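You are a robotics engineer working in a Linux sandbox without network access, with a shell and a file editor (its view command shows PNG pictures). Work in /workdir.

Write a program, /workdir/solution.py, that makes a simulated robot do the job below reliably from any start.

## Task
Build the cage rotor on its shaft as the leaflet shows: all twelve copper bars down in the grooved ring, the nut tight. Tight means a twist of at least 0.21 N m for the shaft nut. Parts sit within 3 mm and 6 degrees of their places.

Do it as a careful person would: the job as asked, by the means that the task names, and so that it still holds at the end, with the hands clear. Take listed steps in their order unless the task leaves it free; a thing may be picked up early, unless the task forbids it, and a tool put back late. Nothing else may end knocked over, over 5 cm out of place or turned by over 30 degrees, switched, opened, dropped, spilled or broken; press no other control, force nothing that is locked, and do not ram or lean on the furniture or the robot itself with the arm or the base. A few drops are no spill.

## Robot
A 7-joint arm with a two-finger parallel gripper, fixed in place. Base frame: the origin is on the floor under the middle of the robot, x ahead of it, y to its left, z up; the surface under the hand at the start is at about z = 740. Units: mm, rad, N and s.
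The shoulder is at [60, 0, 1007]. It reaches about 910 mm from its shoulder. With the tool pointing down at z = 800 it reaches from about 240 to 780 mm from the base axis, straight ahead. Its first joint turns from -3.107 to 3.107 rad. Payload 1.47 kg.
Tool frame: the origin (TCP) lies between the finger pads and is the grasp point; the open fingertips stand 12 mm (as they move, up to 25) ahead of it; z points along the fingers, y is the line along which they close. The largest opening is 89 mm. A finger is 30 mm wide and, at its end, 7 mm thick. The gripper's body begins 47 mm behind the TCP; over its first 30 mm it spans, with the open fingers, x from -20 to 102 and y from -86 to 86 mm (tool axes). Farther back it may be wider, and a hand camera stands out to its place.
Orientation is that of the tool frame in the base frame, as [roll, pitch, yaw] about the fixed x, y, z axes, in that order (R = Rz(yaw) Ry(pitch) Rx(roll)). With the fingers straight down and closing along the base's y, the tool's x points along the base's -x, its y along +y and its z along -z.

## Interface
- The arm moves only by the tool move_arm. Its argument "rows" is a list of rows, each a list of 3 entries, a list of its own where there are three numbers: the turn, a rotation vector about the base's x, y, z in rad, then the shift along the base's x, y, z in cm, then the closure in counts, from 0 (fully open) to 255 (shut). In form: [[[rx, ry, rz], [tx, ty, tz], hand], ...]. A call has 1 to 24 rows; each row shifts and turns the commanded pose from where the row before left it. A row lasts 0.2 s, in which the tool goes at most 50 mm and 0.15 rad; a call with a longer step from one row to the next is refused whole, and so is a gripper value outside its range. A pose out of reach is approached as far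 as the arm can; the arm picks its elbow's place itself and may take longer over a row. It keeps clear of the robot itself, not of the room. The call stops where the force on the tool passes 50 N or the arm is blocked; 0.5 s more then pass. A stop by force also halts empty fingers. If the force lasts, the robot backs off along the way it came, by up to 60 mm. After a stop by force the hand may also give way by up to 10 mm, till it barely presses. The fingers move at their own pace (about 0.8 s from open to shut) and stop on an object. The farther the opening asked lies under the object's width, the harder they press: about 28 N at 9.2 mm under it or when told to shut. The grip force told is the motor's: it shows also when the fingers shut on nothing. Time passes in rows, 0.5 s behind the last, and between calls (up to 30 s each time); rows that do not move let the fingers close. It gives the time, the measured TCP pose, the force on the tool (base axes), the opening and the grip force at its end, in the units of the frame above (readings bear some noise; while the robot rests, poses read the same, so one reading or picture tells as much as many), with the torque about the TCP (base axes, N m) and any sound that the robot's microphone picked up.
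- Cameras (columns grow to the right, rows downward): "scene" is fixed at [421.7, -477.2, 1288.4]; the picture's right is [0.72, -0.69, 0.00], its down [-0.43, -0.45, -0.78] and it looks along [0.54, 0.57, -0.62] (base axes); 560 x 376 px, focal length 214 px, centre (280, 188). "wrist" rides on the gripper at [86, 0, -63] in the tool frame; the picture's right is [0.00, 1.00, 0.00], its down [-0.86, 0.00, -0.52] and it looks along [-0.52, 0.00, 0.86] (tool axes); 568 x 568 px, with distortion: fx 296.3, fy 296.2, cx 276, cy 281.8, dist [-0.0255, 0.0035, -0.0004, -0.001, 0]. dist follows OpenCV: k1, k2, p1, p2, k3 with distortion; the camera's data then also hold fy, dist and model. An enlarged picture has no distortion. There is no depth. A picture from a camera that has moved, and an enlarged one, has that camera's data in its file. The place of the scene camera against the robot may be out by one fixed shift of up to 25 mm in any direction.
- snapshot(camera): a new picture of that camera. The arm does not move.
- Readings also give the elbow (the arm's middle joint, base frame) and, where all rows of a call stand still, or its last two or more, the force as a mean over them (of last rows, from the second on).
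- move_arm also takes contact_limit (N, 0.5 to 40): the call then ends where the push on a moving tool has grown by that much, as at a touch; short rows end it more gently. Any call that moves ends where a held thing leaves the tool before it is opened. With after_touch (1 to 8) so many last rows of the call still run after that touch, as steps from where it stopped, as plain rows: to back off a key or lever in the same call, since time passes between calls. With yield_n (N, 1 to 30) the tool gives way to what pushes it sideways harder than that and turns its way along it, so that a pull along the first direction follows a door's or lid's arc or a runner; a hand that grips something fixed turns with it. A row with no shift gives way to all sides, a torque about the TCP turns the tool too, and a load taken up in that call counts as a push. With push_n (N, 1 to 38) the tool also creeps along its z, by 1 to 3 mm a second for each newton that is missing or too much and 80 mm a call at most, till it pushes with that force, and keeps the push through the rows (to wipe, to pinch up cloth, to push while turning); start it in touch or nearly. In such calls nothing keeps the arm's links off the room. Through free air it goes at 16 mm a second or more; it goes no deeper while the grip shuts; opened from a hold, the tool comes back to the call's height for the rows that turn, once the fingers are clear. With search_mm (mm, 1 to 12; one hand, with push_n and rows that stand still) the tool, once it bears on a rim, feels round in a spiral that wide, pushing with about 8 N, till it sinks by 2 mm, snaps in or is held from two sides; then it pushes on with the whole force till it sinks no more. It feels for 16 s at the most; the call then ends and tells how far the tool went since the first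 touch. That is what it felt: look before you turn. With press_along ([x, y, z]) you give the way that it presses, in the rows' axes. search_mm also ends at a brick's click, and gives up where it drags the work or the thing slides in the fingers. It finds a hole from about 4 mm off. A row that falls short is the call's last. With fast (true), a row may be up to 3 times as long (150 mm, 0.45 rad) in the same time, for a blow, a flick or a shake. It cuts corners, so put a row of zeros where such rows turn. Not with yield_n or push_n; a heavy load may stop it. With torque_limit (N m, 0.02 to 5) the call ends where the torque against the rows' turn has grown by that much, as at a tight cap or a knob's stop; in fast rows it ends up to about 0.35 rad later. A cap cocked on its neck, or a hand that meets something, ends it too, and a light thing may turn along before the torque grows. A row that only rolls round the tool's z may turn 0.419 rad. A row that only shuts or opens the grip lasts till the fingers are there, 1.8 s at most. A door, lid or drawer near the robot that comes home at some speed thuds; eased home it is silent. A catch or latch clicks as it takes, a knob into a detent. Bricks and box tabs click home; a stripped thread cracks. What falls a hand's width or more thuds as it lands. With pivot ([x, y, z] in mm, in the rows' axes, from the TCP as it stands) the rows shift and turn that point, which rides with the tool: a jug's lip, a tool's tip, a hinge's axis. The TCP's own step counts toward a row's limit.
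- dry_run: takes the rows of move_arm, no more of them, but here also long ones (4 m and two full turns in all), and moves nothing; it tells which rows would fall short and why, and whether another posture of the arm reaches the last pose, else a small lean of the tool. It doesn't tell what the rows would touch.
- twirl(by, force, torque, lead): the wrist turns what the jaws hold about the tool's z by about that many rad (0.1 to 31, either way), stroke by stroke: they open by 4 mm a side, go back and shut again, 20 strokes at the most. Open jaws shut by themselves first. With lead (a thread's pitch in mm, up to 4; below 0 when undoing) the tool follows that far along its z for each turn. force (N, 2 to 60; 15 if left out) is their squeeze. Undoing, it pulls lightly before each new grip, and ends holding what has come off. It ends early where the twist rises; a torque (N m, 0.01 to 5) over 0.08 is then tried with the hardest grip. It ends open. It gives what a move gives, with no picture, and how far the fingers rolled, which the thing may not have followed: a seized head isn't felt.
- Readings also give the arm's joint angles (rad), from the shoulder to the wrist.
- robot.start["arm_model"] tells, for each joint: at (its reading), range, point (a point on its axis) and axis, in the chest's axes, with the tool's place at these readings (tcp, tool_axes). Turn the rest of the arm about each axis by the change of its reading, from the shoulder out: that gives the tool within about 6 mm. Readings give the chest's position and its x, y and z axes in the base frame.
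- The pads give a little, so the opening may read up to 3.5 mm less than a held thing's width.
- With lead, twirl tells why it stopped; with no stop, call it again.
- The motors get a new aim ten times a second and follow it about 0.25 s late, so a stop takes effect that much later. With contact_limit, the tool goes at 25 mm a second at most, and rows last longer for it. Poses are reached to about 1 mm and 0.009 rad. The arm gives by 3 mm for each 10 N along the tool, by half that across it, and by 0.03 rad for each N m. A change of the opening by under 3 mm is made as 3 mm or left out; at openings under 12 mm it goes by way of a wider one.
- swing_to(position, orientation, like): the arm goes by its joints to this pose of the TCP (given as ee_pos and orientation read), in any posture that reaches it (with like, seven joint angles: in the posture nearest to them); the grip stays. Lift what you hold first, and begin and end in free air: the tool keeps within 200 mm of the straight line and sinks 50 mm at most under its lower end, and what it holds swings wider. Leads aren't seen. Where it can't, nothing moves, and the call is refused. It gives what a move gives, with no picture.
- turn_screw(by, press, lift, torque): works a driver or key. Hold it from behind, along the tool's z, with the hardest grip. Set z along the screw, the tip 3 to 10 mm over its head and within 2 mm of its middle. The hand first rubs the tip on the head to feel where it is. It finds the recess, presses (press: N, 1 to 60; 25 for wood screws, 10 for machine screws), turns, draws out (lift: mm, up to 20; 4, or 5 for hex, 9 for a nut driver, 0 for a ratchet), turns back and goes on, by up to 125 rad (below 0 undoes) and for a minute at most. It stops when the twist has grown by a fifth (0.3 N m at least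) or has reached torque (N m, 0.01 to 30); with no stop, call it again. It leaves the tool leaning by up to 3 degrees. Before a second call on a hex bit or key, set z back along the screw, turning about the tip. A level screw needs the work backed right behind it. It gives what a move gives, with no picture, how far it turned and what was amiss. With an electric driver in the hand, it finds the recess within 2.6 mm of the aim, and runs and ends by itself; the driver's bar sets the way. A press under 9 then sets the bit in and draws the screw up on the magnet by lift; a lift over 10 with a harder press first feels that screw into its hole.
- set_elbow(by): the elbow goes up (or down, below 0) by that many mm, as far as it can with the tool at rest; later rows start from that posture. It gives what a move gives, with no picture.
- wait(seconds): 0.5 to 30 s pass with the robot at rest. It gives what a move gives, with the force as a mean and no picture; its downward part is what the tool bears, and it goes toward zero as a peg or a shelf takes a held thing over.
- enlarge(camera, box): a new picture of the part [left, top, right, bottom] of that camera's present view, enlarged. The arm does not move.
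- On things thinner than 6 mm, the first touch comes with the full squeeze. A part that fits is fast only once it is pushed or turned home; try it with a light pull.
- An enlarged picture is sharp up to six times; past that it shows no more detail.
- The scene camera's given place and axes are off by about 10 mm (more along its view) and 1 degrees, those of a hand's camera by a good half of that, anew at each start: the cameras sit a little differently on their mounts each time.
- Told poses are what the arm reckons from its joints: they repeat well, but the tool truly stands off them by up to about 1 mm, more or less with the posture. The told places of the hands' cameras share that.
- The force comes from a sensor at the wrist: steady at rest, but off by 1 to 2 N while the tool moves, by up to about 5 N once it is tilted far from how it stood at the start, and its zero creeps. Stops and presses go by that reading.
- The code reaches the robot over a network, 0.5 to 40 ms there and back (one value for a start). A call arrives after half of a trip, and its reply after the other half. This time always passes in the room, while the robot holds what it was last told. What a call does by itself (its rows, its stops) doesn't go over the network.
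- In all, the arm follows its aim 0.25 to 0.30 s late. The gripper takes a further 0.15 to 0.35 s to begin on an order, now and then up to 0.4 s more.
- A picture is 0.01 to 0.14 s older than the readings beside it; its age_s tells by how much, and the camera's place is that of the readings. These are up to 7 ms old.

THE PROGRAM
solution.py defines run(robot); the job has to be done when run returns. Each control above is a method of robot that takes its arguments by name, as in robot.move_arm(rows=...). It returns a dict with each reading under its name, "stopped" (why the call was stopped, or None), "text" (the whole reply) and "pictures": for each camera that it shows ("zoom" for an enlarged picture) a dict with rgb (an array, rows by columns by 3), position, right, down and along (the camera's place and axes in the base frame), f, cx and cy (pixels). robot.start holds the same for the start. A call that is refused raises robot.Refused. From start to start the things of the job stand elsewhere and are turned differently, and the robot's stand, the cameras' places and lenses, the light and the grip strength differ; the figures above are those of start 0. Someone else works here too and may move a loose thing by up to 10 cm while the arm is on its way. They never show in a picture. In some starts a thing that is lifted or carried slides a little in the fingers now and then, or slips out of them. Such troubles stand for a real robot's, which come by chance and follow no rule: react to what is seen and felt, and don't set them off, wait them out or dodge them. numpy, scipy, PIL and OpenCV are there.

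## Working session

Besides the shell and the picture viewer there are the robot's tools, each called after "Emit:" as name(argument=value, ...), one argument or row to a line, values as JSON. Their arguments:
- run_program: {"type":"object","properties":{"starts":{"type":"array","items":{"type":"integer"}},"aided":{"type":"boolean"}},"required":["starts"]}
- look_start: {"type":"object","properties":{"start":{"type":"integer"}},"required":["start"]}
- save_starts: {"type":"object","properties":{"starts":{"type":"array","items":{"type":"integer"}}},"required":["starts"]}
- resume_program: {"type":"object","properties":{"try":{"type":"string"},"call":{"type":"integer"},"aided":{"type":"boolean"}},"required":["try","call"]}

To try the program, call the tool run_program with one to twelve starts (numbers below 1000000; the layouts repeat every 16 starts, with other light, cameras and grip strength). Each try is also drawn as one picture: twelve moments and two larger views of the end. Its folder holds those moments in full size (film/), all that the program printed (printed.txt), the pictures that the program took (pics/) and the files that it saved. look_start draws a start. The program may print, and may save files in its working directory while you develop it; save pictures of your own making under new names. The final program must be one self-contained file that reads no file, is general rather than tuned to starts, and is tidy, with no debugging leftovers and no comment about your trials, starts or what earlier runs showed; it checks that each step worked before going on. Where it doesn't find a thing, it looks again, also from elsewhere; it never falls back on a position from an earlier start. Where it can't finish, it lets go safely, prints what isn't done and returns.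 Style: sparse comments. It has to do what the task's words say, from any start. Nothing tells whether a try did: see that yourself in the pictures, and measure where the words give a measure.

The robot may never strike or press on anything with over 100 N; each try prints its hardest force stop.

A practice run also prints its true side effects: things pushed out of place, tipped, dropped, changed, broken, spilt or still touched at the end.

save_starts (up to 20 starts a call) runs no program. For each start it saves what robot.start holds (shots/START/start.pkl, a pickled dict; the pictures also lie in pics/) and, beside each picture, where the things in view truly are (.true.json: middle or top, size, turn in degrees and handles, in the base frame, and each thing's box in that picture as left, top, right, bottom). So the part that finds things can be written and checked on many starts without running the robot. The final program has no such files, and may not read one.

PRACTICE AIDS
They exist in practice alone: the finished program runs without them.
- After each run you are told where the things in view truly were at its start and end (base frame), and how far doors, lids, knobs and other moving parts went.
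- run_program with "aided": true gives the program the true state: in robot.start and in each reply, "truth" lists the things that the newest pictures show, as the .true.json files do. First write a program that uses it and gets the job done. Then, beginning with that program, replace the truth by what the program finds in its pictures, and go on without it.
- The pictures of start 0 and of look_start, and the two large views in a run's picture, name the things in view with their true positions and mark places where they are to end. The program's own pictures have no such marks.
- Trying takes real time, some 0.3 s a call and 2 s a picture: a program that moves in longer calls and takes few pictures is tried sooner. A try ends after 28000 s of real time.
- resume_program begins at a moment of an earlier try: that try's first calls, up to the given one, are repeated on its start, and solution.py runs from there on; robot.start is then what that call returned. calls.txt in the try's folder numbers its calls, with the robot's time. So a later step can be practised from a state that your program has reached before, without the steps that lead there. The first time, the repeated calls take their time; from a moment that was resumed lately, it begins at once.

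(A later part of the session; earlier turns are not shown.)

Emit:
run_program(
  starts=[16,17,18,19,20,21,22,23,24,25,26,27],
)

```text
start 16: the program ran to its end; ended at 894 s after 469 calls; force stops 0; side effects: none; picture: runs/016_start16/film.png
truly, at the start (base frame, mm): grooved end ring middle [659.0, 48.0, 745.0], turned -156.0 degrees; lamination pack middle [847.0, 275.0, 747.0], turned -41.0 degrees; lamination pack middle [567.0, 151.0, 747.0], turned -30.0 degrees; lamination pack middle [698.0, 235.0, 747.0], turned -113.0 degrees; lamination pack middle [837.0, -74.0, 747.0], turned 176.0 degrees; copper bar middle [603.0, -218.0, 783.0], turned -82.0 degrees; copper bar middle [608.0, -249.0, 783.0], turned -82.0 degrees; copper bar middle [612.0, -281.0, 783.0], turned -82.0 degrees; copper bar middle [616.0, -313.0, 783.0], turned -82.0 degrees; copper bar middle [621.0, -345.0, 783.0], turned -82.0 degrees; copper bar middle [625.0, -376.0, 783.0], turned -82.0 degrees; copper bar middle [647.0, -212.0, 783.0], turned -82.0 degrees; copper bar middle [651.0, -244.0, 783.0], turned -82.0 degrees; copper bar middle [656.0, -275.0, 783.0], turned -82.0 degrees; copper bar middle [660.0, -307.0, 783.0], turned -82.0 degrees; copper bar middle [664.0, -339.0, 783.0], turned -82.0 degrees
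truly, at the end (base frame, mm): grooved end ring middle [675.0, -80.0, 789.0], turned -169.0 degrees; lamination pack middle [675.0, -80.0, 829.0], turned -90.0 degrees; lamination pack middle [675.0, -80.0, 801.0], turned -90.0 degrees; lamination pack middle [675.0, -80.0, 815.0], turned -90.0 degrees; lamination pack middle [675.0, -80.0, 843.0], turned -90.0 degrees; copper bar middle [653.0, -80.0, 825.0], turned -79.0 degrees; copper bar middle [656.0, -92.0, 825.0], turned -59.0 degrees; copper bar middle [664.0, -100.0, 825.0], turned -105.0 degrees; copper bar middle [687.0, -100.0, 825.0], turned -68.0 degrees; copper bar middle [695.0, -69.0, 825.0], turned -86.0 degrees; copper bar middle [675.0, -58.0, 825.0], turned -76.0 degrees; copper bar middle [675.0, -102.0, 825.0], turned -76.0 degrees; copper bar middle [695.0, -91.0, 825.0], turned -113.0 degrees; copper bar middle [698.0, -80.0, 825.0], turned -79.0 degrees; copper bar middle [686.0, -61.0, 825.0], turned -88.0 degrees; drilled end ring middle [675.0, -80.0, 855.0], turned 30.0 degrees
The rotor is built and the nut is tight.

start 17: the program ran to its end; ended at 945 s after 638 calls; force stops 0; side effects: none; picture: runs/016_start17/film.png
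truly, at the start (base frame, mm): grooved end ring middle [720.0, -151.0, 745.0], turned -46.0 degrees; lamination pack middle [637.0, 152.0, 747.0], turned -76.0 degrees; lamination pack middle [639.0, -32.0, 747.0], turned 33.0 degrees; lamination pack middle [503.0, -26.0, 747.0], turned -84.0 degrees; lamination pack middle [729.0, 243.0, 747.0], turned 98.0 degrees; copper bar middle [597.0, -255.0, 783.0], turned -122.0 degrees; copper bar middle [580.0, -282.0, 783.0], turned -122.0 degrees; copper bar middle [563.0, -309.0, 783.0], turned -122.0 degrees; copper bar middle [546.0, -336.0, 783.0], turned -122.0 degrees; copper bar middle [529.0, -363.0, 783.0], turned -122.0 degrees; copper bar middle [511.0, -390.0, 783.0], turned -122.0 degrees; copper bar middle [634.0, -278.0, 783.0], turned -122.0 degrees; copper bar middle [617.0, -305.0, 783.0], turned -122.0 degrees; copper bar middle [600.0, -332.0, 783.0], turned -122.0 degrees; copper bar middle [583.0, -359.0, 783.0], turned -122.0 degrees; copper bar middle [566.0, -386.0, 783.0], turned -122.0 degrees
truly, at the end (base frame, mm): grooved end ring middle [625.0, -130.0, 789.0], turned -86.0 degrees; lamination pack middle [625.0, -130.0, 829.0], turned -90.0 degrees; lamination pack middle [625.0, -130.0, 815.0], turned -90.0 degrees; lamination pack middle [625.0, -130.0, 801.0], turned -90.0 degrees; lamination pack middle [625.0, -130.0, 843.0], turned -90.0 degrees; copper bar middle [636.0, -150.0, 825.0], turned -102.0 degrees; copper bar middle [614.0, -149.0, 825.0], turned -133.0 degrees; copper bar middle [605.0, -142.0, 825.0], turned -139.0 degrees; copper bar middle [625.0, -153.0, 825.0], turned -102.0 degrees; copper bar middle [644.0, -141.0, 825.0], turned -131.0 degrees; copper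 bar middle [614.0, -111.0, 825.0], turned -117.0 degrees; copper bar middle [637.0, -111.0, 825.0], turned -136.0 degrees; copper bar middle [648.0, -131.0, 825.0], turned -133.0 degrees; copper bar middle [645.0, -119.0, 825.0], turned -118.0 degrees; copper bar middle [625.0, -107.0, 825.0], turned -118.0 degrees; drilled end ring middle [625.0, -130.0, 855.0], turned 150.0 degrees
the lamination pack has left the hand; looking again
the copper bar has left the hand; looking again
Stopped: the nut is not on the shaft. Not done: tightening the nut.

start 18: the program ran to its end; ended at 791 s after 407 calls; force stops 0; side effects: none; picture: runs/016_start18/film.png
truly, at the start (base frame, mm): grooved end ring middle [746.0, 155.0, 745.0], turned 16.0 degrees; lamination pack middle [733.0, -69.0, 747.0], turned 97.0 degrees; lamination pack middle [547.0, 320.0, 747.0], turned 122.0 degrees; lamination pack middle [680.0, 36.0, 747.0], turned 13.0 degrees; lamination pack middle [800.0, 279.0, 747.0], turned -119.0 degrees; copper bar middle [590.0, -165.0, 783.0], turned -100.0 degrees; copper bar middle [584.0, -197.0, 783.0], turned -100.0 degrees; copper bar middle [578.0, -228.0, 783.0], turned -100.0 degrees; copper bar middle [572.0, -260.0, 783.0], turned -100.0 degrees; copper bar middle [567.0, -291.0, 783.0], turned -100.0 degrees; copper bar middle [561.0, -322.0, 783.0], turned -100.0 degrees; copper bar middle [633.0, -173.0, 783.0], turned -100.0 degrees; copper bar middle [627.0, -205.0, 783.0], turned -100.0 degrees; copper bar middle [621.0, -236.0, 783.0], turned -100.0 degrees; copper bar middle [616.0, -268.0, 783.0], turned -100.0 degrees; copper bar middle [610.0, -299.0, 783.0], turned -100.0 degrees
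truly, at the end (base frame, mm): grooved end ring middle [575.0, -80.0, 789.0], turned -5.0 degrees; lamination pack middle [575.0, -80.0, 829.0], turned -91.0 degrees; lamination pack middle [575.0, -80.0, 801.0], turned -91.0 degrees; lamination pack middle [575.0, -80.0, 815.0], turned -91.0 degrees; lamination pack middle [575.0, -80.0, 843.0], turned -91.0 degrees; copper bar middle [553.0, -80.0, 825.0], turned -150.0 degrees; copper bar middle [575.0, -102.0, 825.0], turned -104.0 degrees; copper bar middle [586.0, -100.0, 825.0], turned -69.0 degrees; copper bar middle [594.0, -91.0, 825.0], turned -95.0 degrees; copper bar middle [597.0, -80.0, 825.0], turned -102.0 degrees; copper bar middle [594.0, -69.0, 825.0], turned -85.0 degrees; copper bar middle [586.0, -61.0, 825.0], turned -102.0 degrees; copper bar middle [575.0, -58.0, 825.0], turned -105.0 degrees; copper bar middle [564.0, -61.0, 825.0], turned -92.0 degrees; copper bar middle [556.0, -69.0, 825.0], turned -84.0 degrees; drilled end ring middle [575.0, -80.0, 855.0], turned 119.0 degrees
The rotor is built and the nut is tight.

start 19: the program ran to its end; ended at 646 s after 443 calls; force stops 0; side effects: none; picture: runs/016_start19/film.png
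truly, at the start (base frame, mm): grooved end ring middle [598.0, 57.0, 745.0], turned 73.0 degrees; lamination pack middle [450.0, -25.0, 747.0], turned 101.0 degrees; lamination pack middle [821.0, 171.0, 747.0], turned 82.0 degrees; lamination pack middle [720.0, -47.0, 747.0], turned 45.0 degrees; lamination pack middle [692.0, 331.0, 747.0], turned -38.0 degrees; copper bar middle [573.0, -204.0, 783.0], turned -98.0 degrees; copper bar middle [569.0, -236.0, 783.0], turned -98.0 degrees; copper bar middle [565.0, -268.0, 783.0], turned -98.0 degrees; copper bar middle [560.0, -299.0, 783.0], turned -98.0 degrees; copper bar middle [556.0, -331.0, 783.0], turned -98.0 degrees; copper bar middle [552.0, -363.0, 783.0], turned -98.0 degrees; copper bar middle [617.0, -210.0, 783.0], turned -98.0 degrees; copper bar middle [612.0, -242.0, 783.0], turned -98.0 degrees; copper bar middle [608.0, -273.0, 783.0], turned -98.0 degrees; copper bar middle [604.0, -305.0, 783.0], turned -98.0 degrees; copper bar middle [600.0, -337.0, 783.0], turned -98.0 degrees
truly, at the end (base frame, mm): grooved end ring middle [575.0, -80.0, 789.0], turned 58.0 degrees; lamination pack middle [575.0, -80.0, 801.0], turned -90.0 degrees; lamination pack middle [575.0, -80.0, 843.0], turned -91.0 degrees; lamination pack middle [575.0, -80.0, 815.0], turned -91.0 degrees; lamination pack middle [575.0, -80.0, 829.0], turned -91.0 degrees; copper bar middle [563.0, -100.0, 825.0], turned -113.0 degrees; copper bar middle [575.0, -103.0, 825.0], turned -101.0 degrees; copper bar middle [595.0, -92.0, 825.0], turned -111.0 degrees; copper bar middle [594.0, -69.0, 825.0], turned -94.0 degrees; copper bar middle [586.0, -99.0, 825.0], turned -68.0 degrees; copper bar middle [598.0, -80.0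, 825.0], turned -102.0 degrees; copper bar middle [586.0, -61.0, 825.0], turned -91.0 degrees; copper bar middle [575.0, -58.0, 825.0], turned -105.0 degrees; copper bar middle [564.0, -61.0, 825.0], turned -94.0 degrees; drilled end ring middle [575.0, -80.0, 855.0], turned -91.0 degrees; spacer collar middle [575.0, -80.0, 858.0], turned -63.0 degrees
the lamination pack has left the hand; looking again
the spacer collar has left the hand; looking again
Stopped: the nut is not on the shaft. Not done: tightening the nut.

start 20: the program ran to its end; ended at 785 s after 418 calls; force stops 0; side effects: none; picture: runs/016_start20/film.png
truly, at the start (base frame, mm): grooved end ring middle [667.0, -93.0, 745.0], turned 140.0 degrees; lamination pack middle [516.0, 69.0, 747.0], turned -89.0 degrees; lamination pack middle [662.0, 72.0, 747.0], turned 124.0 degrees; lamination pack middle [842.0, 245.0, 747.0], turned -57.0 degrees; lamination pack middle [619.0, 220.0, 747.0], turned -12.0 degrees; copper bar middle [482.0, -224.0, 783.0], turned -78.0 degrees; copper bar middle [489.0, -256.0, 783.0], turned -78.0 degrees; copper bar middle [496.0, -287.0, 783.0], turned -78.0 degrees; copper bar middle [503.0, -318.0, 783.0], turned -78.0 degrees; copper bar middle [509.0, -349.0, 783.0], turned -78.0 degrees; copper bar middle [516.0, -381.0, 783.0], turned -78.0 degrees; copper bar middle [525.0, -215.0, 783.0], turned -78.0 degrees; copper bar middle [532.0, -246.0, 783.0], turned -78.0 degrees; copper bar middle [539.0, -278.0, 783.0], turned -78.0 degrees; copper bar middle [546.0, -309.0, 783.0], turned -78.0 degrees; copper bar middle [552.0, -340.0, 783.0], turned -78.0 degrees
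truly, at the end (base frame, mm): grooved end ring middle [575.0, -80.0, 789.0], turned 140.0 degrees; lamination pack middle [575.0, -80.0, 801.0], turned -89.0 degrees; lamination pack middle [575.0, -80.0, 815.0], turned -89.0 degrees; lamination pack middle [575.0, -80.0, 843.0], turned -88.0 degrees; lamination pack middle [575.0, -80.0, 829.0], turned -89.0 degrees; copper bar middle [556.0, -92.0, 825.0], turned -69.0 degrees; copper bar middle [575.0, -102.0, 825.0], turned -77.0 degrees; copper bar middle [594.0, -91.0, 825.0], turned -107.0 degrees; copper bar middle [594.0, -68.0, 825.0], turned -67.0 degrees; copper bar middle [575.0, -58.0, 825.0], turned -77.0 degrees; copper bar middle [564.0, -100.0, 825.0], turned -110.0 degrees; copper bar middle [587.0, -100.0, 825.0], turned -70.0 degrees; copper bar middle [598.0, -80.0, 825.0], turned -77.0 degrees; copper bar middle [586.0, -60.0, 825.0], turned -84.0 degrees; copper bar middle [563.0, -61.0, 825.0], turned -68.0 degrees; drilled end ring middle [575.0, -80.0, 855.0], turned -149.0 degrees
The rotor is built and the nut is tight.

start 21: the program ran to its end; ended at 784 s after 424 calls; force stops 0; side effects: none; picture: runs/016_start21/film.png
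truly, at the start (base frame, mm): grooved end ring middle [420.0, -259.0, 745.0], turned -129.0 degrees; lamination pack middle [589.0, -49.0, 747.0], turned 86.0 degrees; lamination pack middle [395.0, 121.0, 747.0], turned 35.0 degrees; lamination pack middle [692.0, -275.0, 747.0], turned 98.0 degrees; lamination pack middle [692.0, -39.0, 747.0], turned -89.0 degrees; copper bar middle [539.0, -314.0, 783.0], turned -82.0 degrees; copper bar middle [543.0, -346.0, 783.0], turned -82.0 degrees; copper bar middle [548.0, -377.0, 783.0], turned -82.0 degrees; copper bar middle [552.0, -409.0, 783.0], turned -82.0 degrees; copper bar middle [557.0, -441.0, 783.0], turned -82.0 degrees; copper bar middle [561.0, -472.0, 783.0], turned -82.0 degrees; copper bar middle [582.0, -308.0, 783.0], turned -82.0 degrees; copper bar middle [587.0, -339.0, 783.0], turned -82.0 degrees; copper bar middle [591.0, -371.0, 783.0], turned -82.0 degrees; copper bar middle [596.0, -403.0, 783.0], turned -82.0 degrees; copper bar middle [600.0, -434.0, 783.0], turned -82.0 degrees
truly, at the end (base frame, mm): grooved end ring middle [575.0, -180.0, 789.0], turned -113.0 degrees; lamination pack middle [575.0, -180.0, 815.0], turned -90.0 degrees; lamination pack middle [575.0, -180.0, 801.0], turned -90.0 degrees; lamination pack middle [575.0, -180.0, 843.0], turned -90.0 degrees; lamination pack middle [575.0, -180.0, 829.0], turned -90.0 degrees; copper bar middle [553.0, -180.0, 825.0], turned -79.0 degrees; copper bar middle [555.0, -191.0, 825.0], turned -74.0 degrees; copper bar middle [575.0, -203.0, 825.0], turned -79.0 degrees; copper bar middle [595.0, -192.0, 825.0], turned -109.0 degrees; copper bar middle [595.0, -169.0, 825.0], turned -72.0 degrees; copper bar middle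 [575.0, -158.0, 825.0], turned -75.0 degrees; copper bar middle [564.0, -200.0, 825.0], turned -112.0 degrees; copper bar middle [586.0, -200.0, 825.0], turned -72.0 degrees; copper bar middle [598.0, -181.0, 825.0], turned -78.0 degrees; copper bar middle [586.0, -161.0, 825.0], turned -88.0 degrees; copper bar middle [564.0, -161.0, 825.0], turned -87.0 degrees
The rotor is built and the nut is tight.

start 22: the program ran to its end; ended at 610 s after 406 calls; force stops 0; side effects: none; picture: runs/016_start22/film.png
truly, at the start (base frame, mm): grooved end ring middle [563.0, 268.0, 745.0], turned -24.0 degrees; lamination pack middle [358.0, 240.0, 747.0], turned 143.0 degrees; lamination pack middle [393.0, 350.0, 747.0], turned -165.0 degrees; lamination pack middle [699.0, -7.0, 747.0], turned 120.0 degrees; lamination pack middle [518.0, 64.0, 747.0], turned -102.0 degrees; copper bar middle [550.0, -154.0, 783.0], turned -63.0 degrees; copper bar middle [565.0, -183.0, 783.0], turned -63.0 degrees; copper bar middle [579.0, -211.0, 783.0], turned -63.0 degrees; copper bar middle [593.0, -240.0, 783.0], turned -63.0 degrees; copper bar middle [590.0, -134.0, 783.0], turned -63.0 degrees; copper bar middle [604.0, -163.0, 783.0], turned -63.0 degrees; copper bar middle [618.0, -192.0, 783.0], turned -63.0 degrees; copper bar middle [633.0, -220.0, 783.0], turned -63.0 degrees; copper bar middle [647.0, -249.0, 783.0], turned -63.0 degrees; drilled end ring middle [712.0, 88.0, 745.0], turned 167.0 degrees; spacer collar middle [524.0, -418.0, 748.0], turned 151.0 degrees
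truly, at the end (base frame, mm): grooved end ring middle [575.0, -30.0, 789.0], turned -55.0 degrees; lamination pack middle [575.0, -30.0, 801.0], turned -89.0 degrees; lamination pack middle [575.0, -30.0, 829.0], turned -89.0 degrees; lamination pack middle [575.0, -30.0, 843.0], turned -89.0 degrees; lamination pack middle [575.0, -30.0, 815.0], turned -89.0 degrees; copper bar middle [575.0, -52.0, 825.0], turned -81.0 degrees; copper bar middle [595.0, -41.0, 825.0], turned -37.0 degrees; copper bar middle [594.0, -19.0, 825.0], turned -70.0 degrees; copper bar middle [575.0, -8.0, 825.0], turned -52.0 degrees; copper bar middle [564.0, -49.0, 825.0], turned -39.0 degrees; copper bar middle [587.0, -50.0, 825.0], turned -72.0 degrees; copper bar middle [598.0, -30.0, 825.0], turned -69.0 degrees; copper bar middle [586.0, -11.0, 825.0], turned -63.0 degrees; copper bar middle [564.0, -11.0, 825.0], turned -68.0 degrees; drilled end ring middle [575.0, -30.0, 855.0], turned 150.0 degrees; spacer collar middle [575.0, -30.0, 858.0], turned -172.0 degrees
the lamination pack has left the hand; looking again
Stopped: the nut is not on the shaft. Not done: tightening the nut.

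start 23: the program ran to its end; ended at 789 s after 410 calls; force stops 0; side effects: none; picture: runs/016_start23/film.png
truly, at the start (base frame, mm): grooved end ring middle [527.0, 38.0, 745.0], turned -99.0 degrees; lamination pack middle [621.0, -102.0, 747.0], turned -163.0 degrees; lamination pack middle [362.0, 144.0, 747.0], turned -116.0 degrees; lamination pack middle [659.0, 106.0, 747.0], turned -152.0 degrees; lamination pack middle [326.0, -104.0, 747.0], turned 23.0 degrees; copper bar middle [518.0, -298.0, 783.0], turned -85.0 degrees; copper bar middle [520.0, -330.0, 783.0], turned -85.0 degrees; copper bar middle [523.0, -362.0, 783.0], turned -85.0 degrees; copper bar middle [526.0, -394.0, 783.0], turned -85.0 degrees; copper bar middle [528.0, -426.0, 783.0], turned -85.0 degrees; copper bar middle [531.0, -458.0, 783.0], turned -85.0 degrees; copper bar middle [561.0, -294.0, 783.0], turned -85.0 degrees; copper bar middle [564.0, -326.0, 783.0], turned -85.0 degrees; copper bar middle [567.0, -358.0, 783.0], turned -85.0 degrees; copper bar middle [570.0, -390.0, 783.0], turned -85.0 degrees; copper bar middle [572.0, -422.0, 783.0], turned -85.0 degrees
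truly, at the end (base frame, mm): grooved end ring middle [525.0, -180.0, 789.0], turned -125.0 degrees; lamination pack middle [525.0, -180.0, 829.0], turned -91.0 degrees; lamination pack middle [525.0, -180.0, 815.0], turned -91.0 degrees; lamination pack middle [525.0, -180.0, 843.0], turned -91.0 degrees; lamination pack middle [525.0, -180.0, 801.0], turned -91.0 degrees; copper bar middle [506.0, -191.0, 825.0], turned -70.0 degrees; copper bar middle [525.0, -202.0, 825.0], turned -80.0 degrees; copper bar middle [544.0, -191.0, 825.0], turned -82.0 degrees; copper bar middle [545.0, -169.0, 825.0], turned -69.0 degrees; copper bar middle [526.0, -157.0, 825.0], turned -81.0 degrees; copper bar middle [513.0, -200.0, 825.0], turned -114.0 degrees; copper bar middle [536.0, -200.0, 825.0], turned -72.0 degrees; copper bar middle [548.0, -180.0, 825.0], turned -77.0 degrees; copper bar middle [536.0, -161.0, 825.0], turned -89.0 degrees; copper bar middle [514.0, -160.0, 825.0], turned -93.0 degrees; drilled end ring middle [525.0, -180.0, 855.0], turned -2.0 degrees
The rotor is built and the nut is tight.

start 24: the program ran to its end; ended at 784 s after 416 calls; force stops 0; side effects: none; picture: runs/016_start24/film.png
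truly, at the start (base frame, mm): grooved end ring middle [536.0, -86.0, 745.0], turned -70.0 degrees; lamination pack middle [374.0, 119.0, 747.0], turned -41.0 degrees; lamination pack middle [517.0, 245.0, 747.0], turned -91.0 degrees; lamination pack middle [673.0, 34.0, 747.0], turned -104.0 degrees; lamination pack middle [455.0, 16.0, 747.0], turned -153.0 degrees; copper bar middle [485.0, -358.0, 783.0], turned -64.0 degrees; copper bar middle [499.0, -387.0, 783.0], turned -64.0 degrees; copper bar middle [513.0, -416.0, 783.0], turned -64.0 degrees; copper bar middle [527.0, -444.0, 783.0], turned -64.0 degrees; copper bar middle [542.0, -473.0, 783.0], turned -64.0 degrees; copper bar middle [556.0, -502.0, 783.0], turned -64.0 degrees; copper bar middle [524.0, -339.0, 783.0], turned -64.0 degrees; copper bar middle [538.0, -367.0, 783.0], turned -64.0 degrees; copper bar middle [552.0, -396.0, 783.0], turned -64.0 degrees; copper bar middle [567.0, -425.0, 783.0], turned -64.0 degrees; copper bar middle [581.0, -453.0, 783.0], turned -64.0 degrees
truly, at the end (base frame, mm): grooved end ring middle [525.0, -180.0, 789.0], turned 0.0 degrees; lamination pack middle [525.0, -180.0, 801.0], turned -90.0 degrees; lamination pack middle [525.0, -180.0, 829.0], turned -90.0 degrees; lamination pack middle [525.0, -180.0, 843.0], turned -90.0 degrees; lamination pack middle [525.0, -180.0, 815.0], turned -90.0 degrees; copper bar middle [502.0, -180.0, 825.0], turned -55.0 degrees; copper bar middle [514.0, -199.0, 825.0], turned -43.0 degrees; copper bar middle [537.0, -199.0, 825.0], turned -76.0 degrees; copper bar middle [547.0, -180.0, 825.0], turned -77.0 degrees; copper bar middle [536.0, -160.0, 825.0], turned -64.0 degrees; copper bar middle [514.0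, -161.0, 825.0], turned -45.0 degrees; copper bar middle [506.0, -191.0, 825.0], turned -73.0 degrees; copper bar middle [526.0, -203.0, 825.0], turned -81.0 degrees; copper bar middle [544.0, -191.0, 825.0], turned -40.0 degrees; copper bar middle [545.0, -168.0, 825.0], turned -67.0 degrees; copper bar middle [506.0, -169.0, 825.0], turned 49.0 degrees
The rotor is built and the nut is tight.

start 25: the program ran to its end; ended at 788 s after 426 calls; force stops 0; side effects: none; picture: runs/016_start25/film.png
truly, at the start (base frame, mm): grooved end ring middle [485.0, 180.0, 745.0], turned 156.0 degrees; lamination pack middle [611.0, 20.0, 747.0], turned -63.0 degrees; lamination pack middle [314.0, 42.0, 747.0], turned -135.0 degrees; lamination pack middle [346.0, -81.0, 747.0], turned 110.0 degrees; lamination pack middle [627.0, 112.0, 747.0], turned -9.0 degrees; copper bar middle [556.0, -169.0, 783.0], turned -120.0 degrees; copper bar middle [540.0, -196.0, 783.0], turned -120.0 degrees; copper bar middle [524.0, -224.0, 783.0], turned -120.0 degrees; copper bar middle [508.0, -252.0, 783.0], turned -120.0 degrees; copper bar middle [492.0, -280.0, 783.0], turned -120.0 degrees; copper bar middle [476.0, -307.0, 783.0], turned -120.0 degrees; copper bar middle [594.0, -191.0, 783.0], turned -120.0 degrees; copper bar middle [578.0, -218.0, 783.0], turned -120.0 degrees; copper bar middle [562.0, -246.0, 783.0], turned -120.0 degrees; copper bar middle [546.0, -274.0, 783.0], turned -120.0 degrees; copper bar middle [530.0, -302.0, 783.0], turned -120.0 degrees
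truly, at the end (base frame, mm): grooved end ring middle [525.0, -80.0, 789.0], turned 122.0 degrees; lamination pack middle [525.0, -80.0, 829.0], turned -91.0 degrees; lamination pack middle [525.0, -80.0, 815.0], turned -91.0 degrees; lamination pack middle [525.0, -80.0, 801.0], turned -91.0 degrees; lamination pack middle [525.0, -80.0, 843.0], turned -91.0 degrees; copper bar middle [545.0, -91.0, 825.0], turned -113.0 degrees; copper bar middle [536.0, -100.0, 825.0], turned -115.0 degrees; copper bar middle [514.0, -100.0, 825.0], turned -107.0 degrees; copper bar middle [525.0, -102.0, 825.0], turned -125.0 degrees; copper bar middle [506.0, -68.0, 825.0], turned -64.0 degrees; copper bar middle [514.0, -60.0, 825.0], turned -141.0 degrees; copper bar middle [537.0, -61.0, 825.0], turned -117.0 degrees; copper bar middle [547.0, -80.0, 825.0], turned -124.0 degrees; copper bar middle [545.0, -69.0, 825.0], turned -117.0 degrees; copper bar middle [526.0, -58.0, 825.0], turned -124.0 degrees; drilled end ring middle [526.0, -80.0, 855.0], turned -121.0 degrees
The rotor is built and the nut is tight.

start 26: the program ran to its end; ended at 806 s after 437 calls; force stops 0; side effects: none; picture: runs/016_start26/film.png
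truly, at the start (base frame, mm): grooved end ring middle [488.0, -142.0, 745.0], turned -26.0 degrees; lamination pack middle [712.0, 196.0, 747.0], turned 133.0 degrees; lamination pack middle [377.0, -67.0, 747.0], turned -114.0 degrees; lamination pack middle [484.0, 14.0, 747.0], turned -8.0 degrees; lamination pack middle [633.0, 38.0, 747.0], turned -118.0 degrees; copper bar middle [510.0, -343.0, 783.0], turned -70.0 degrees; copper bar middle [521.0, -373.0, 783.0], turned -70.0 degrees; copper bar middle [532.0, -403.0, 783.0], turned -70.0 degrees; copper bar middle [543.0, -433.0, 783.0], turned -70.0 degrees; copper bar middle [554.0, -463.0, 783.0], turned -70.0 degrees; copper bar middle [565.0, -493.0, 783.0], turned -70.0 degrees; copper bar middle [551.0, -328.0, 783.0], turned -70.0 degrees; copper bar middle [562.0, -358.0, 783.0], turned -70.0 degrees; copper bar middle [573.0, -388.0, 783.0], turned -70.0 degrees; copper bar middle [584.0, -418.0, 783.0], turned -70.0 degrees; copper bar middle [595.0, -448.0, 783.0], turned -70.0 degrees
truly, at the end (base frame, mm): grooved end ring middle [575.0, -180.0, 789.0], turned -87.0 degrees; lamination pack middle [575.0, -180.0, 843.0], turned -90.0 degrees; lamination pack middle [575.0, -180.0, 801.0], turned -90.0 degrees; lamination pack middle [575.0, -180.0, 815.0], turned -90.0 degrees; lamination pack middle [575.0, -180.0, 829.0], turned -90.0 degrees; copper bar middle [564.0, -200.0, 825.0], turned -53.0 degrees; copper bar middle [586.0, -200.0, 825.0], turned -70.0 degrees; copper bar middle [598.0, -180.0, 825.0], turned -88.0 degrees; copper bar middle [586.0, -161.0, 825.0], turned -61.0 degrees; copper bar middle [564.0, -161.0, 825.0], turned -73.0 degrees; copper bar middle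 [555.0, -192.0, 825.0], turned -69.0 degrees; copper bar middle [575.0, -203.0, 825.0], turned -78.0 degrees; copper bar middle [594.0, -192.0, 825.0], turned -42.0 degrees; copper bar middle [595.0, -169.0, 825.0], turned -71.0 degrees; copper bar middle [575.0, -158.0, 825.0], turned -79.0 degrees; copper bar middle [556.0, -169.0, 825.0], turned 47.0 degrees
the grooved ring is not where it was; looking again
The rotor is built and the nut is tight.

start 27: the program ran to its end; ended at 587 s after 401 calls; force stops 0; side effects: none; picture: runs/016_start27/film.png
truly, at the start (base frame, mm): grooved end ring middle [357.0, -131.0, 745.0], turned -83.0 degrees; lamination pack middle [425.0, 39.0, 747.0], turned -145.0 degrees; lamination pack middle [535.0, 192.0, 747.0], turned -135.0 degrees; lamination pack middle [575.0, -55.0, 747.0], turned -14.0 degrees; lamination pack middle [350.0, 133.0, 747.0], turned -178.0 degrees; copper bar middle [518.0, -366.0, 783.0], turned -55.0 degrees; copper bar middle [536.0, -392.0, 783.0], turned -55.0 degrees; copper bar middle [555.0, -418.0, 783.0], turned -55.0 degrees; copper bar middle [573.0, -445.0, 783.0], turned -55.0 degrees; copper bar middle [592.0, -471.0, 783.0], turned -55.0 degrees; copper bar middle [611.0, -497.0, 783.0], turned -55.0 degrees; copper bar middle [554.0, -341.0, 783.0], turned -55.0 degrees; copper bar middle [572.0, -367.0, 783.0], turned -55.0 degrees; copper bar middle [591.0, -393.0, 783.0], turned -55.0 degrees; copper bar middle [609.0, -419.0, 783.0], turned -55.0 degrees; copper bar middle [628.0, -445.0, 783.0], turned -55.0 degrees
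truly, at the end (base frame, mm): grooved end ring middle [525.0, -180.0, 789.0], turned -32.0 degrees; lamination pack middle [525.0, -180.0, 815.0], turned -90.0 degrees; lamination pack middle [525.0, -180.0, 829.0], turned -90.0 degrees; lamination pack middle [525.0, -180.0, 843.0], turned -90.0 degrees; lamination pack middle [525.0, -180.0, 801.0], turned -90.0 degrees; copper bar middle [514.0, -200.0, 825.0], turned -41.0 degrees; copper bar middle [536.0, -199.0, 825.0], turned -46.0 degrees; copper bar middle [547.0, -180.0, 825.0], turned -77.0 degrees; copper bar middle [536.0, -161.0, 825.0], turned -61.0 degrees; copper bar middle [514.0, -161.0, 825.0], turned 64.0 degrees; copper bar middle [506.0, -192.0, 825.0], turned -46.0 degrees; copper bar middle [525.0, -203.0, 825.0], turned -72.0 degrees; copper bar middle [544.0, -192.0, 825.0], turned -39.0 degrees; copper bar middle [545.0, -169.0, 825.0], turned -49.0 degrees; copper bar middle [525.0, -158.0, 825.0], turned 12.0 degrees; drilled end ring middle [526.0, -180.0, 855.0], turned -60.0 degrees
a bar is not where it was; looking again
Stopped: the nut is not on the shaft. Not done: tightening the nut.
```

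```bash
cd /workdir; ls runs | tail -30; wc -l src/*.py
```

```text
011_start14
011_start15
011_start3
011_start4
011_start5
011_start6
011_start7
011_start8
011_start9
012_start8
013_start0
013_start1
013_start2
013_start4
013_start5
013_start6
014_start1
015_start1
016_start16
016_start17
016_start18
016_start19
016_start20
016_start21
016_start22
016_start23
016_start24
016_start25
016_start26
016_start27
  152 src/a_head.py
  104 src/b_view.py
  564 src/c_find.py
  154 src/d_arm.py
  167 src/e_room.py
  511 src/f_job.py
  284 src/g_build.py
    2 src/z_run.py
 1938 total
```

```bash
cd /workdir; cat src/g_build.py
```

```text
# ---------------------------------------------------------------- the job

TIGHT, AIMED_TWIST, FIRM_TWIST = 0.21, 0.28, 0.36


class Job(Hand):
    def __init__(self, robot):
        super().__init__(robot)
        self.empty = set(range(12))
        self.done = 0

    def recover(self, trouble):
        """Gets clear after a surprise; what was known of the loose things no longer counts."""
        print(f'{trouble}; looking again')
        log('LOST', trouble)  #D
        self.rise_to(SHAFT_TOP + 10)
        self.bench.doubt = True

    # ------------------------------------------------------------ rings

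    def over_shaft(self, bottom):
        """The stance that holds the ring level on the shaft's axis, turned to fit, its underside at that height."""
        kind, axes = self.held.kind, (frame_of(stance(self.bench.shaft, azimuth(self.bench.shaft))) @ self.held.pose)[:3, :3]
        yaw = bearing(rotation(swing(axes[:, 2], Z)) @ axes[:, 0])
        if kind.hole:
            yaw += wrap(self.holes - yaw, 2 * np.pi if kind is PACK else np.pi / 6)
        return self.holding(upright(self.bench.shaft + (bottom + kind.height / 2) * Z, yaw))

    def release_height(self, seat):
        """How low the held ring can be taken before the hand meets the shaft or the rotor."""
        points = carry(frame_of(self.over_shaft(seat)), hand_points(2 * self.held.kind.radius + 2))
        return seat + max(0.3, self.bench.headroom(points))

    def look_on_shaft(self, kind, seat):
        """The ring of that kind on the shaft, on its seat or higher; None if there is none."""
        shaft = self.bench.shaft
        seated = upright(shaft + (seat + kind.height / 2) * Z, self.holes)
        if norm((self.arm.aim[:3] - shaft)[:2]) > 15 or norm(self.arm.aim[4:]) > 0.2:
            self.travel(stance(shaft + (SHAFT_TOP + 45) * Z, azimuth(shaft)))
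        view = self.arm.look(carry(seated, [0 * Z, 12 * Z]), kind.radius + 8)
        seen = fit_on_shaft(view, kind, seated, 3)
        if seen.score < 0.75:
            self.travel(stance(shaft + (SHAFT_TOP + 70) * Z, azimuth(shaft)))
            view = self.arm.look([seated[:3, 3], shaft + (SHAFT_TOP + 10) * Z], kind.radius + 10)
            seen = max((fit_on_shaft(view, kind, seated, reach) for reach in (3, SHAFT_TOP - seat)),
                       key=lambda fit: fit.score * (fit.place[2] > seated[2, 3] - 3))
        log('on shaft', kind.name, seen.score, seen.place - seated[:3, 3], np.degrees(wrap(bearing(seen.pose[:, 0]) - self.holes, np.pi / 6)))  #D
        return seen if seen.score > 0.72 and seen.place[2] > seated[2, 3] - 3 else None

    def take_back(self, thing):
        """Takes a ring that hangs too high or askew off the shaft again."""
        grasp = ring_grasp(thing, azimuth(self.bench.shaft), PAST_SHAFT)
        self.arm.closure = closure_for(2 * thing.kind.radius + 16)
        self.travel(np.r_[grasp[:2], SHAFT_TOP + 45, grasp[3:]])
        self.feel(grasp)
        self.shut_on(thing)
        self.rise_to(SHAFT_TOP + 8)
        self.set_down()

    def put_on(self, kind, seat, engaged):
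        """Feeds the held ring onto the shaft, or else puts it back on the table."""
        if self.feed(self.over_shaft, SHAFT_TOP, engaged, lambda: self.release_height(seat)):
            self.let_go()
            self.rise_to(SHAFT_TOP + 18)
        else:
            self.rise_to(SHAFT_TOP + 8)
            self.set_down()

    def seated(self, kind, seat):
        """Whether a ring of the kind lies on that seat; one that hangs higher is taken off again."""
        seen = self.look_on_shaft(kind, seat)
        if seen is None:
            self.bench.doubt = True
            return False
        if norm(seen.place - self.bench.shaft - (seat + kind.height / 2) * Z) > 2.7 or tilt_of(seen.pose) > 0.06:
            self.take_back(seen)
            return False
        self.bench.rotor_top = max(self.bench.rotor_top, seat + kind.height)
        if kind is PACK:
            self.holes += wrap(bearing(seen.pose[:, 0]) - self.holes, np.pi / 6) / 2
        return True

    def mount(self, kind, seat, engaged, count=1):
        offered = False
        for _ in range(10):
            try:
                if offered and self.seated(kind, seat):
                    return
                offered = False
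                self.take(kind, count)
                offered = True
                self.put_on(kind, seat, engaged)
            except Lost as trouble:
                self.recover(trouble)
        raise Failed(f'the {kind.name} would not go on')

    # ------------------------------------------------------------ bars

    def hole_yaw(self, index):
        easiest = azimuth(self.bench.shaft)
        return easiest + np.clip(wrap(self.holes + HOLE_ANGLES[index] - easiest), -2.7, 2.7)

    def bar_over(self, place, yaw, bottom):
        """The stance that stands the held bar upright at the place, the tool's x toward yaw."""
        along = self.held.pose[:3, 2]
        q = stance(place, yaw, np.arctan2(along[0], -along[2]))
        return shifted(q, bottom * Z - frame_of(q)[:3, :3] @ carry(self.held.pose, -37 * Z))

    def bar_release(self, place, yaw):
        points = carry(frame_of(self.bar_over(place, yaw, BAR_SEAT)), hand_points(10))
        return BAR_SEAT + max(0.3, self.bench.headroom(points))

    def choose_hole(self, preferred):
        """The empty hole and yaw at which the held bar goes deepest."""
        options = []
        for index, turn in itertools.product(self.empty, np.arange(-3, 3.1, 0.25)):
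            yaw = self.hole_yaw(index) + turn
            if all(reachable(self.bar_over(self.hole(index), yaw, z), 4) for z in (BAR_SEAT, STACK_TOP + 18)):
                cost = self.bar_release(self.hole(index), yaw) + 4 * abs(turn) + 2 * (index != preferred)
                options.append((cost, index, yaw))
        if not options:
            raise Failed('the bar cannot be brought over a hole')
        log('hole', *min(options))  #D
        return min(options)[1:]

    def over_hole(self, index, tips):
        return gripping(self.hole(index) + tips * Z, [-BAR_ASIDE, 0, finger_tip(6)], self.hole_yaw(index), 0)

    def bar_top_in(self, index):
        """How high the bar in that hole stands; None if the hole is empty."""
        top = self.hole(index) + (BAR_SEAT + BAR.height) * Z
        for tips, reach in ((SHAFT_TOP + 15, 4), (SHAFT_TOP + 45, 62)):
            self.travel(self.over_hole(index, tips))
            view = self.arm.look([top - 12 * Z, top + reach * Z], 10)
            bar = fit_standing_bar(view, top + (reach / 2 - 1) * Z, STACK_TOP, grid((2, reach / 2 + 1, 0.4)), [1, 2])
            log('bar in hole', index, bar.score, bar.place[2] + 37 - top[2])  #D
            if bar.score > 0.5:
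                return bar.place[2] + BAR.height / 2
        return None

    def settle_bar(self, index):
        """Sees that the hole holds a bar, and pushes it down to the groove if it stands high."""
        home = BAR_SEAT + BAR.height
        for limit in (8, 14, 20, None):
            top = self.bar_top_in(index)
            if top is None:
                self.bench.doubt = True
                return False
            if top < home + 2.5:
                self.empty.discard(index)
                self.bench.rotor_top = home
                return True
            if limit:
                self.arm.grip(0)
                self.travel(self.over_hole(index, top + 6))
                self.feel(self.over_hole(index, home + 0.3), limit=limit, step=3)
                self.rise_to(SHAFT_TOP + 15)
        raise Failed('a bar would not go down')

    def put_in(self, index, yaw):
        """Feeds the held bar into the hole, or else lays it on the table."""
        place = self.hole(index)
        went_in = self.feed(lambda z: self.bar_over(place, yaw, z), STACK_TOP, STACK_TOP - 12, lambda: self.bar_release(place, yaw))
        if went_in:
            self.let_go()
        self.rise_to(SHAFT_TOP + 15)
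        if not went_in:
            self.set_down()

    def add_bar(self):
        index = None
        for _ in range(10):
            try:
                if index is not None and self.settle_bar(index):
                    return
                index, next_hole = None, min(self.empty, key=self.hole_yaw)
                self.take(BAR, len(self.empty), self.hole_yaw(next_hole))
                index, yaw = self.choose_hole(next_hole)
                self.put_in(index, yaw)
            except Lost as trouble:
                self.recover(trouble)
        raise Failed('a bar could not be put in')

    # ------------------------------------------------------------ the nut

    def twirl(self, by, torque):
        """Turns the nut; tells whether the twist rose to the torque."""
        self.arm.settle(self.robot.twirl(by=by, force=20, torque=torque, lead=np.sign(by) * THREAD_PITCH))
        self.arm.calls += 1  #D
        log(f'  #{self.arm.calls} twirl', by, self.arm.reply['time'], self.arm.aim, self.arm.reply['fingers rolled'], self.arm.reply['stopped'], self.arm.reply['text'][-200:].split('strokes')[-1])  #D
        self.arm.closure = closure_for(self.arm.opening)
        return 'twist' in (self.arm.reply['stopped'] or '')

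    def reach_nut(self, seat):
        """Brings the open fingers round the nut; gives how far it still has to go."""
        shaft = self.bench.shaft
        self.arm.closure = closure_for(2 * NUT.radius + 10)
        self.travel(stance(shaft + (SHAFT_TOP + 45) * Z, azimuth(shaft)))
        nut = self.look_on_shaft(NUT, seat)
        if nut is None:
            raise Failed('the nut is not on the shaft')
        bottom = max(seat, nut.place[2] - NUT.height / 2)
        grasp = stance(shaft + (bottom + 0.5 + finger_tip(2 * NUT.radius)) * Z, azimuth(shaft))
        self.feel(shifted(grasp, 15 * Z), grasp)
        self.arm.picture()
        self.feel(grasp)
        return bottom - seat

    def tighten(self):
        """The nut is tight when it is down on the collar and, after a firm turn, still stands up to the twist."""
        seat, stopped = STACK_TOP + COLLAR.height, False
        for attempt in range(12):
            gap, twist = self.reach_nut(seat), AIMED_TWIST if attempt < 6 else 1.15 * TIGHT
            to_go = gap / THREAD_PITCH * 2 * np.pi
            if not stopped:
                stopped = self.twirl(min(24, 6 + to_go), twist)
            elif gap > 2.5:
                self.twirl(to_go - 2 - (NUT_START - seat) / THREAD_PITCH * 2 * np.pi, twist)
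                stopped = False
            else:
                self.twirl(3, FIRM_TWIST)
                if self.twirl(4, twist):
                    return self.rise_to(SHAFT_TOP + 18)
            self.rise_to(SHAFT_TOP + 18)
        raise Failed('the nut did not come tight')

    # ------------------------------------------------------------ the whole

    def begin(self):
        self.arm.home()
        self.find(GROOVED, 1)

    def steps(self):
        yield 'finding the parts', self.begin
        yield 'the grooved ring', lambda: self.mount(GROOVED, CHUCK_TOP, SHOULDER_TOP - 4)
        for i in range(4):
            yield f'pack {i + 1}', lambda i=i: self.mount(PACK, SHOULDER_TOP + i * PACK.height, STACK_TOP - 5, 4 - i)
        for i in range(12):
            yield f'bar {i + 1}', self.add_bar
        yield 'the drilled ring', lambda: self.mount(DRILLED, STACK_TOP, STACK_TOP + 8)
        yield 'the collar', lambda: self.mount(COLLAR, STACK_TOP, STACK_TOP + 6)
        yield 'setting the nut on', lambda: self.mount(NUT, NUT_START, NUT_START + 3)
        yield 'tightening the nut', self.tighten

    def put_away(self):
        """Leaves the hand empty and clear; with no free spot, what it holds is lowered till it rests."""
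        with contextlib.suppress(Failed, self.robot.Refused):
            if self.held:
                self.rise_to(SHAFT_TOP + 8)
                self.set_down()
        with contextlib.suppress(Failed, self.robot.Refused):
            if self.held:
                self.feel(np.r_[self.arm.aim[:2], TABLE, self.arm.aim[3:]], limit=4)
                self.let_go()
        with contextlib.suppress(Failed, self.robot.Refused):
            self.rise_to(SHAFT_TOP + 60)

    def build(self):
        steps = list(self.steps())
        try:
            for _, step in steps[self.done:]:
                checkpoint(self)  #D
                step()
                self.done += 1
            print('The rotor is built and the nut is tight.')
        except Exception as trouble:
            import traceback; log(traceback.format_exc())  #D
            print(f'Stopped: {trouble}. Not done: {", ".join(name for name, _ in steps[self.done:])}.')
            log('STOPPED', trouble)  #D
        self.put_away()


def checkpoint(job):  #D
    import pickle  #D
    def plain(v):  #D
        if isinstance(v, Kind): return ('KIND', v.name)  #D
        if isinstance(v, (Thing, Bench, Arm)): return ('OBJ', type(v).__name__, {k: plain(x) for k, x in vars(v).items() if k not in ('robot', 'reply')})  #D
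        if isinstance(v, (list, tuple)): return [plain(x) for x in v]  #D
        if isinstance(v, dict): return {k: (x[..., :0] if k == 'rgb' else plain(x)) for k, x in v.items()}  #D
        return v  #D
    log('=== STEP', job.done, 'after call', job.arm.calls)  #D
    pickle.dump({k: plain(v) for k, v in vars(job).items() if k != 'robot'}, open(f'state_{job.arm.calls}.pkl', 'wb'))  #D
#D
#D
```

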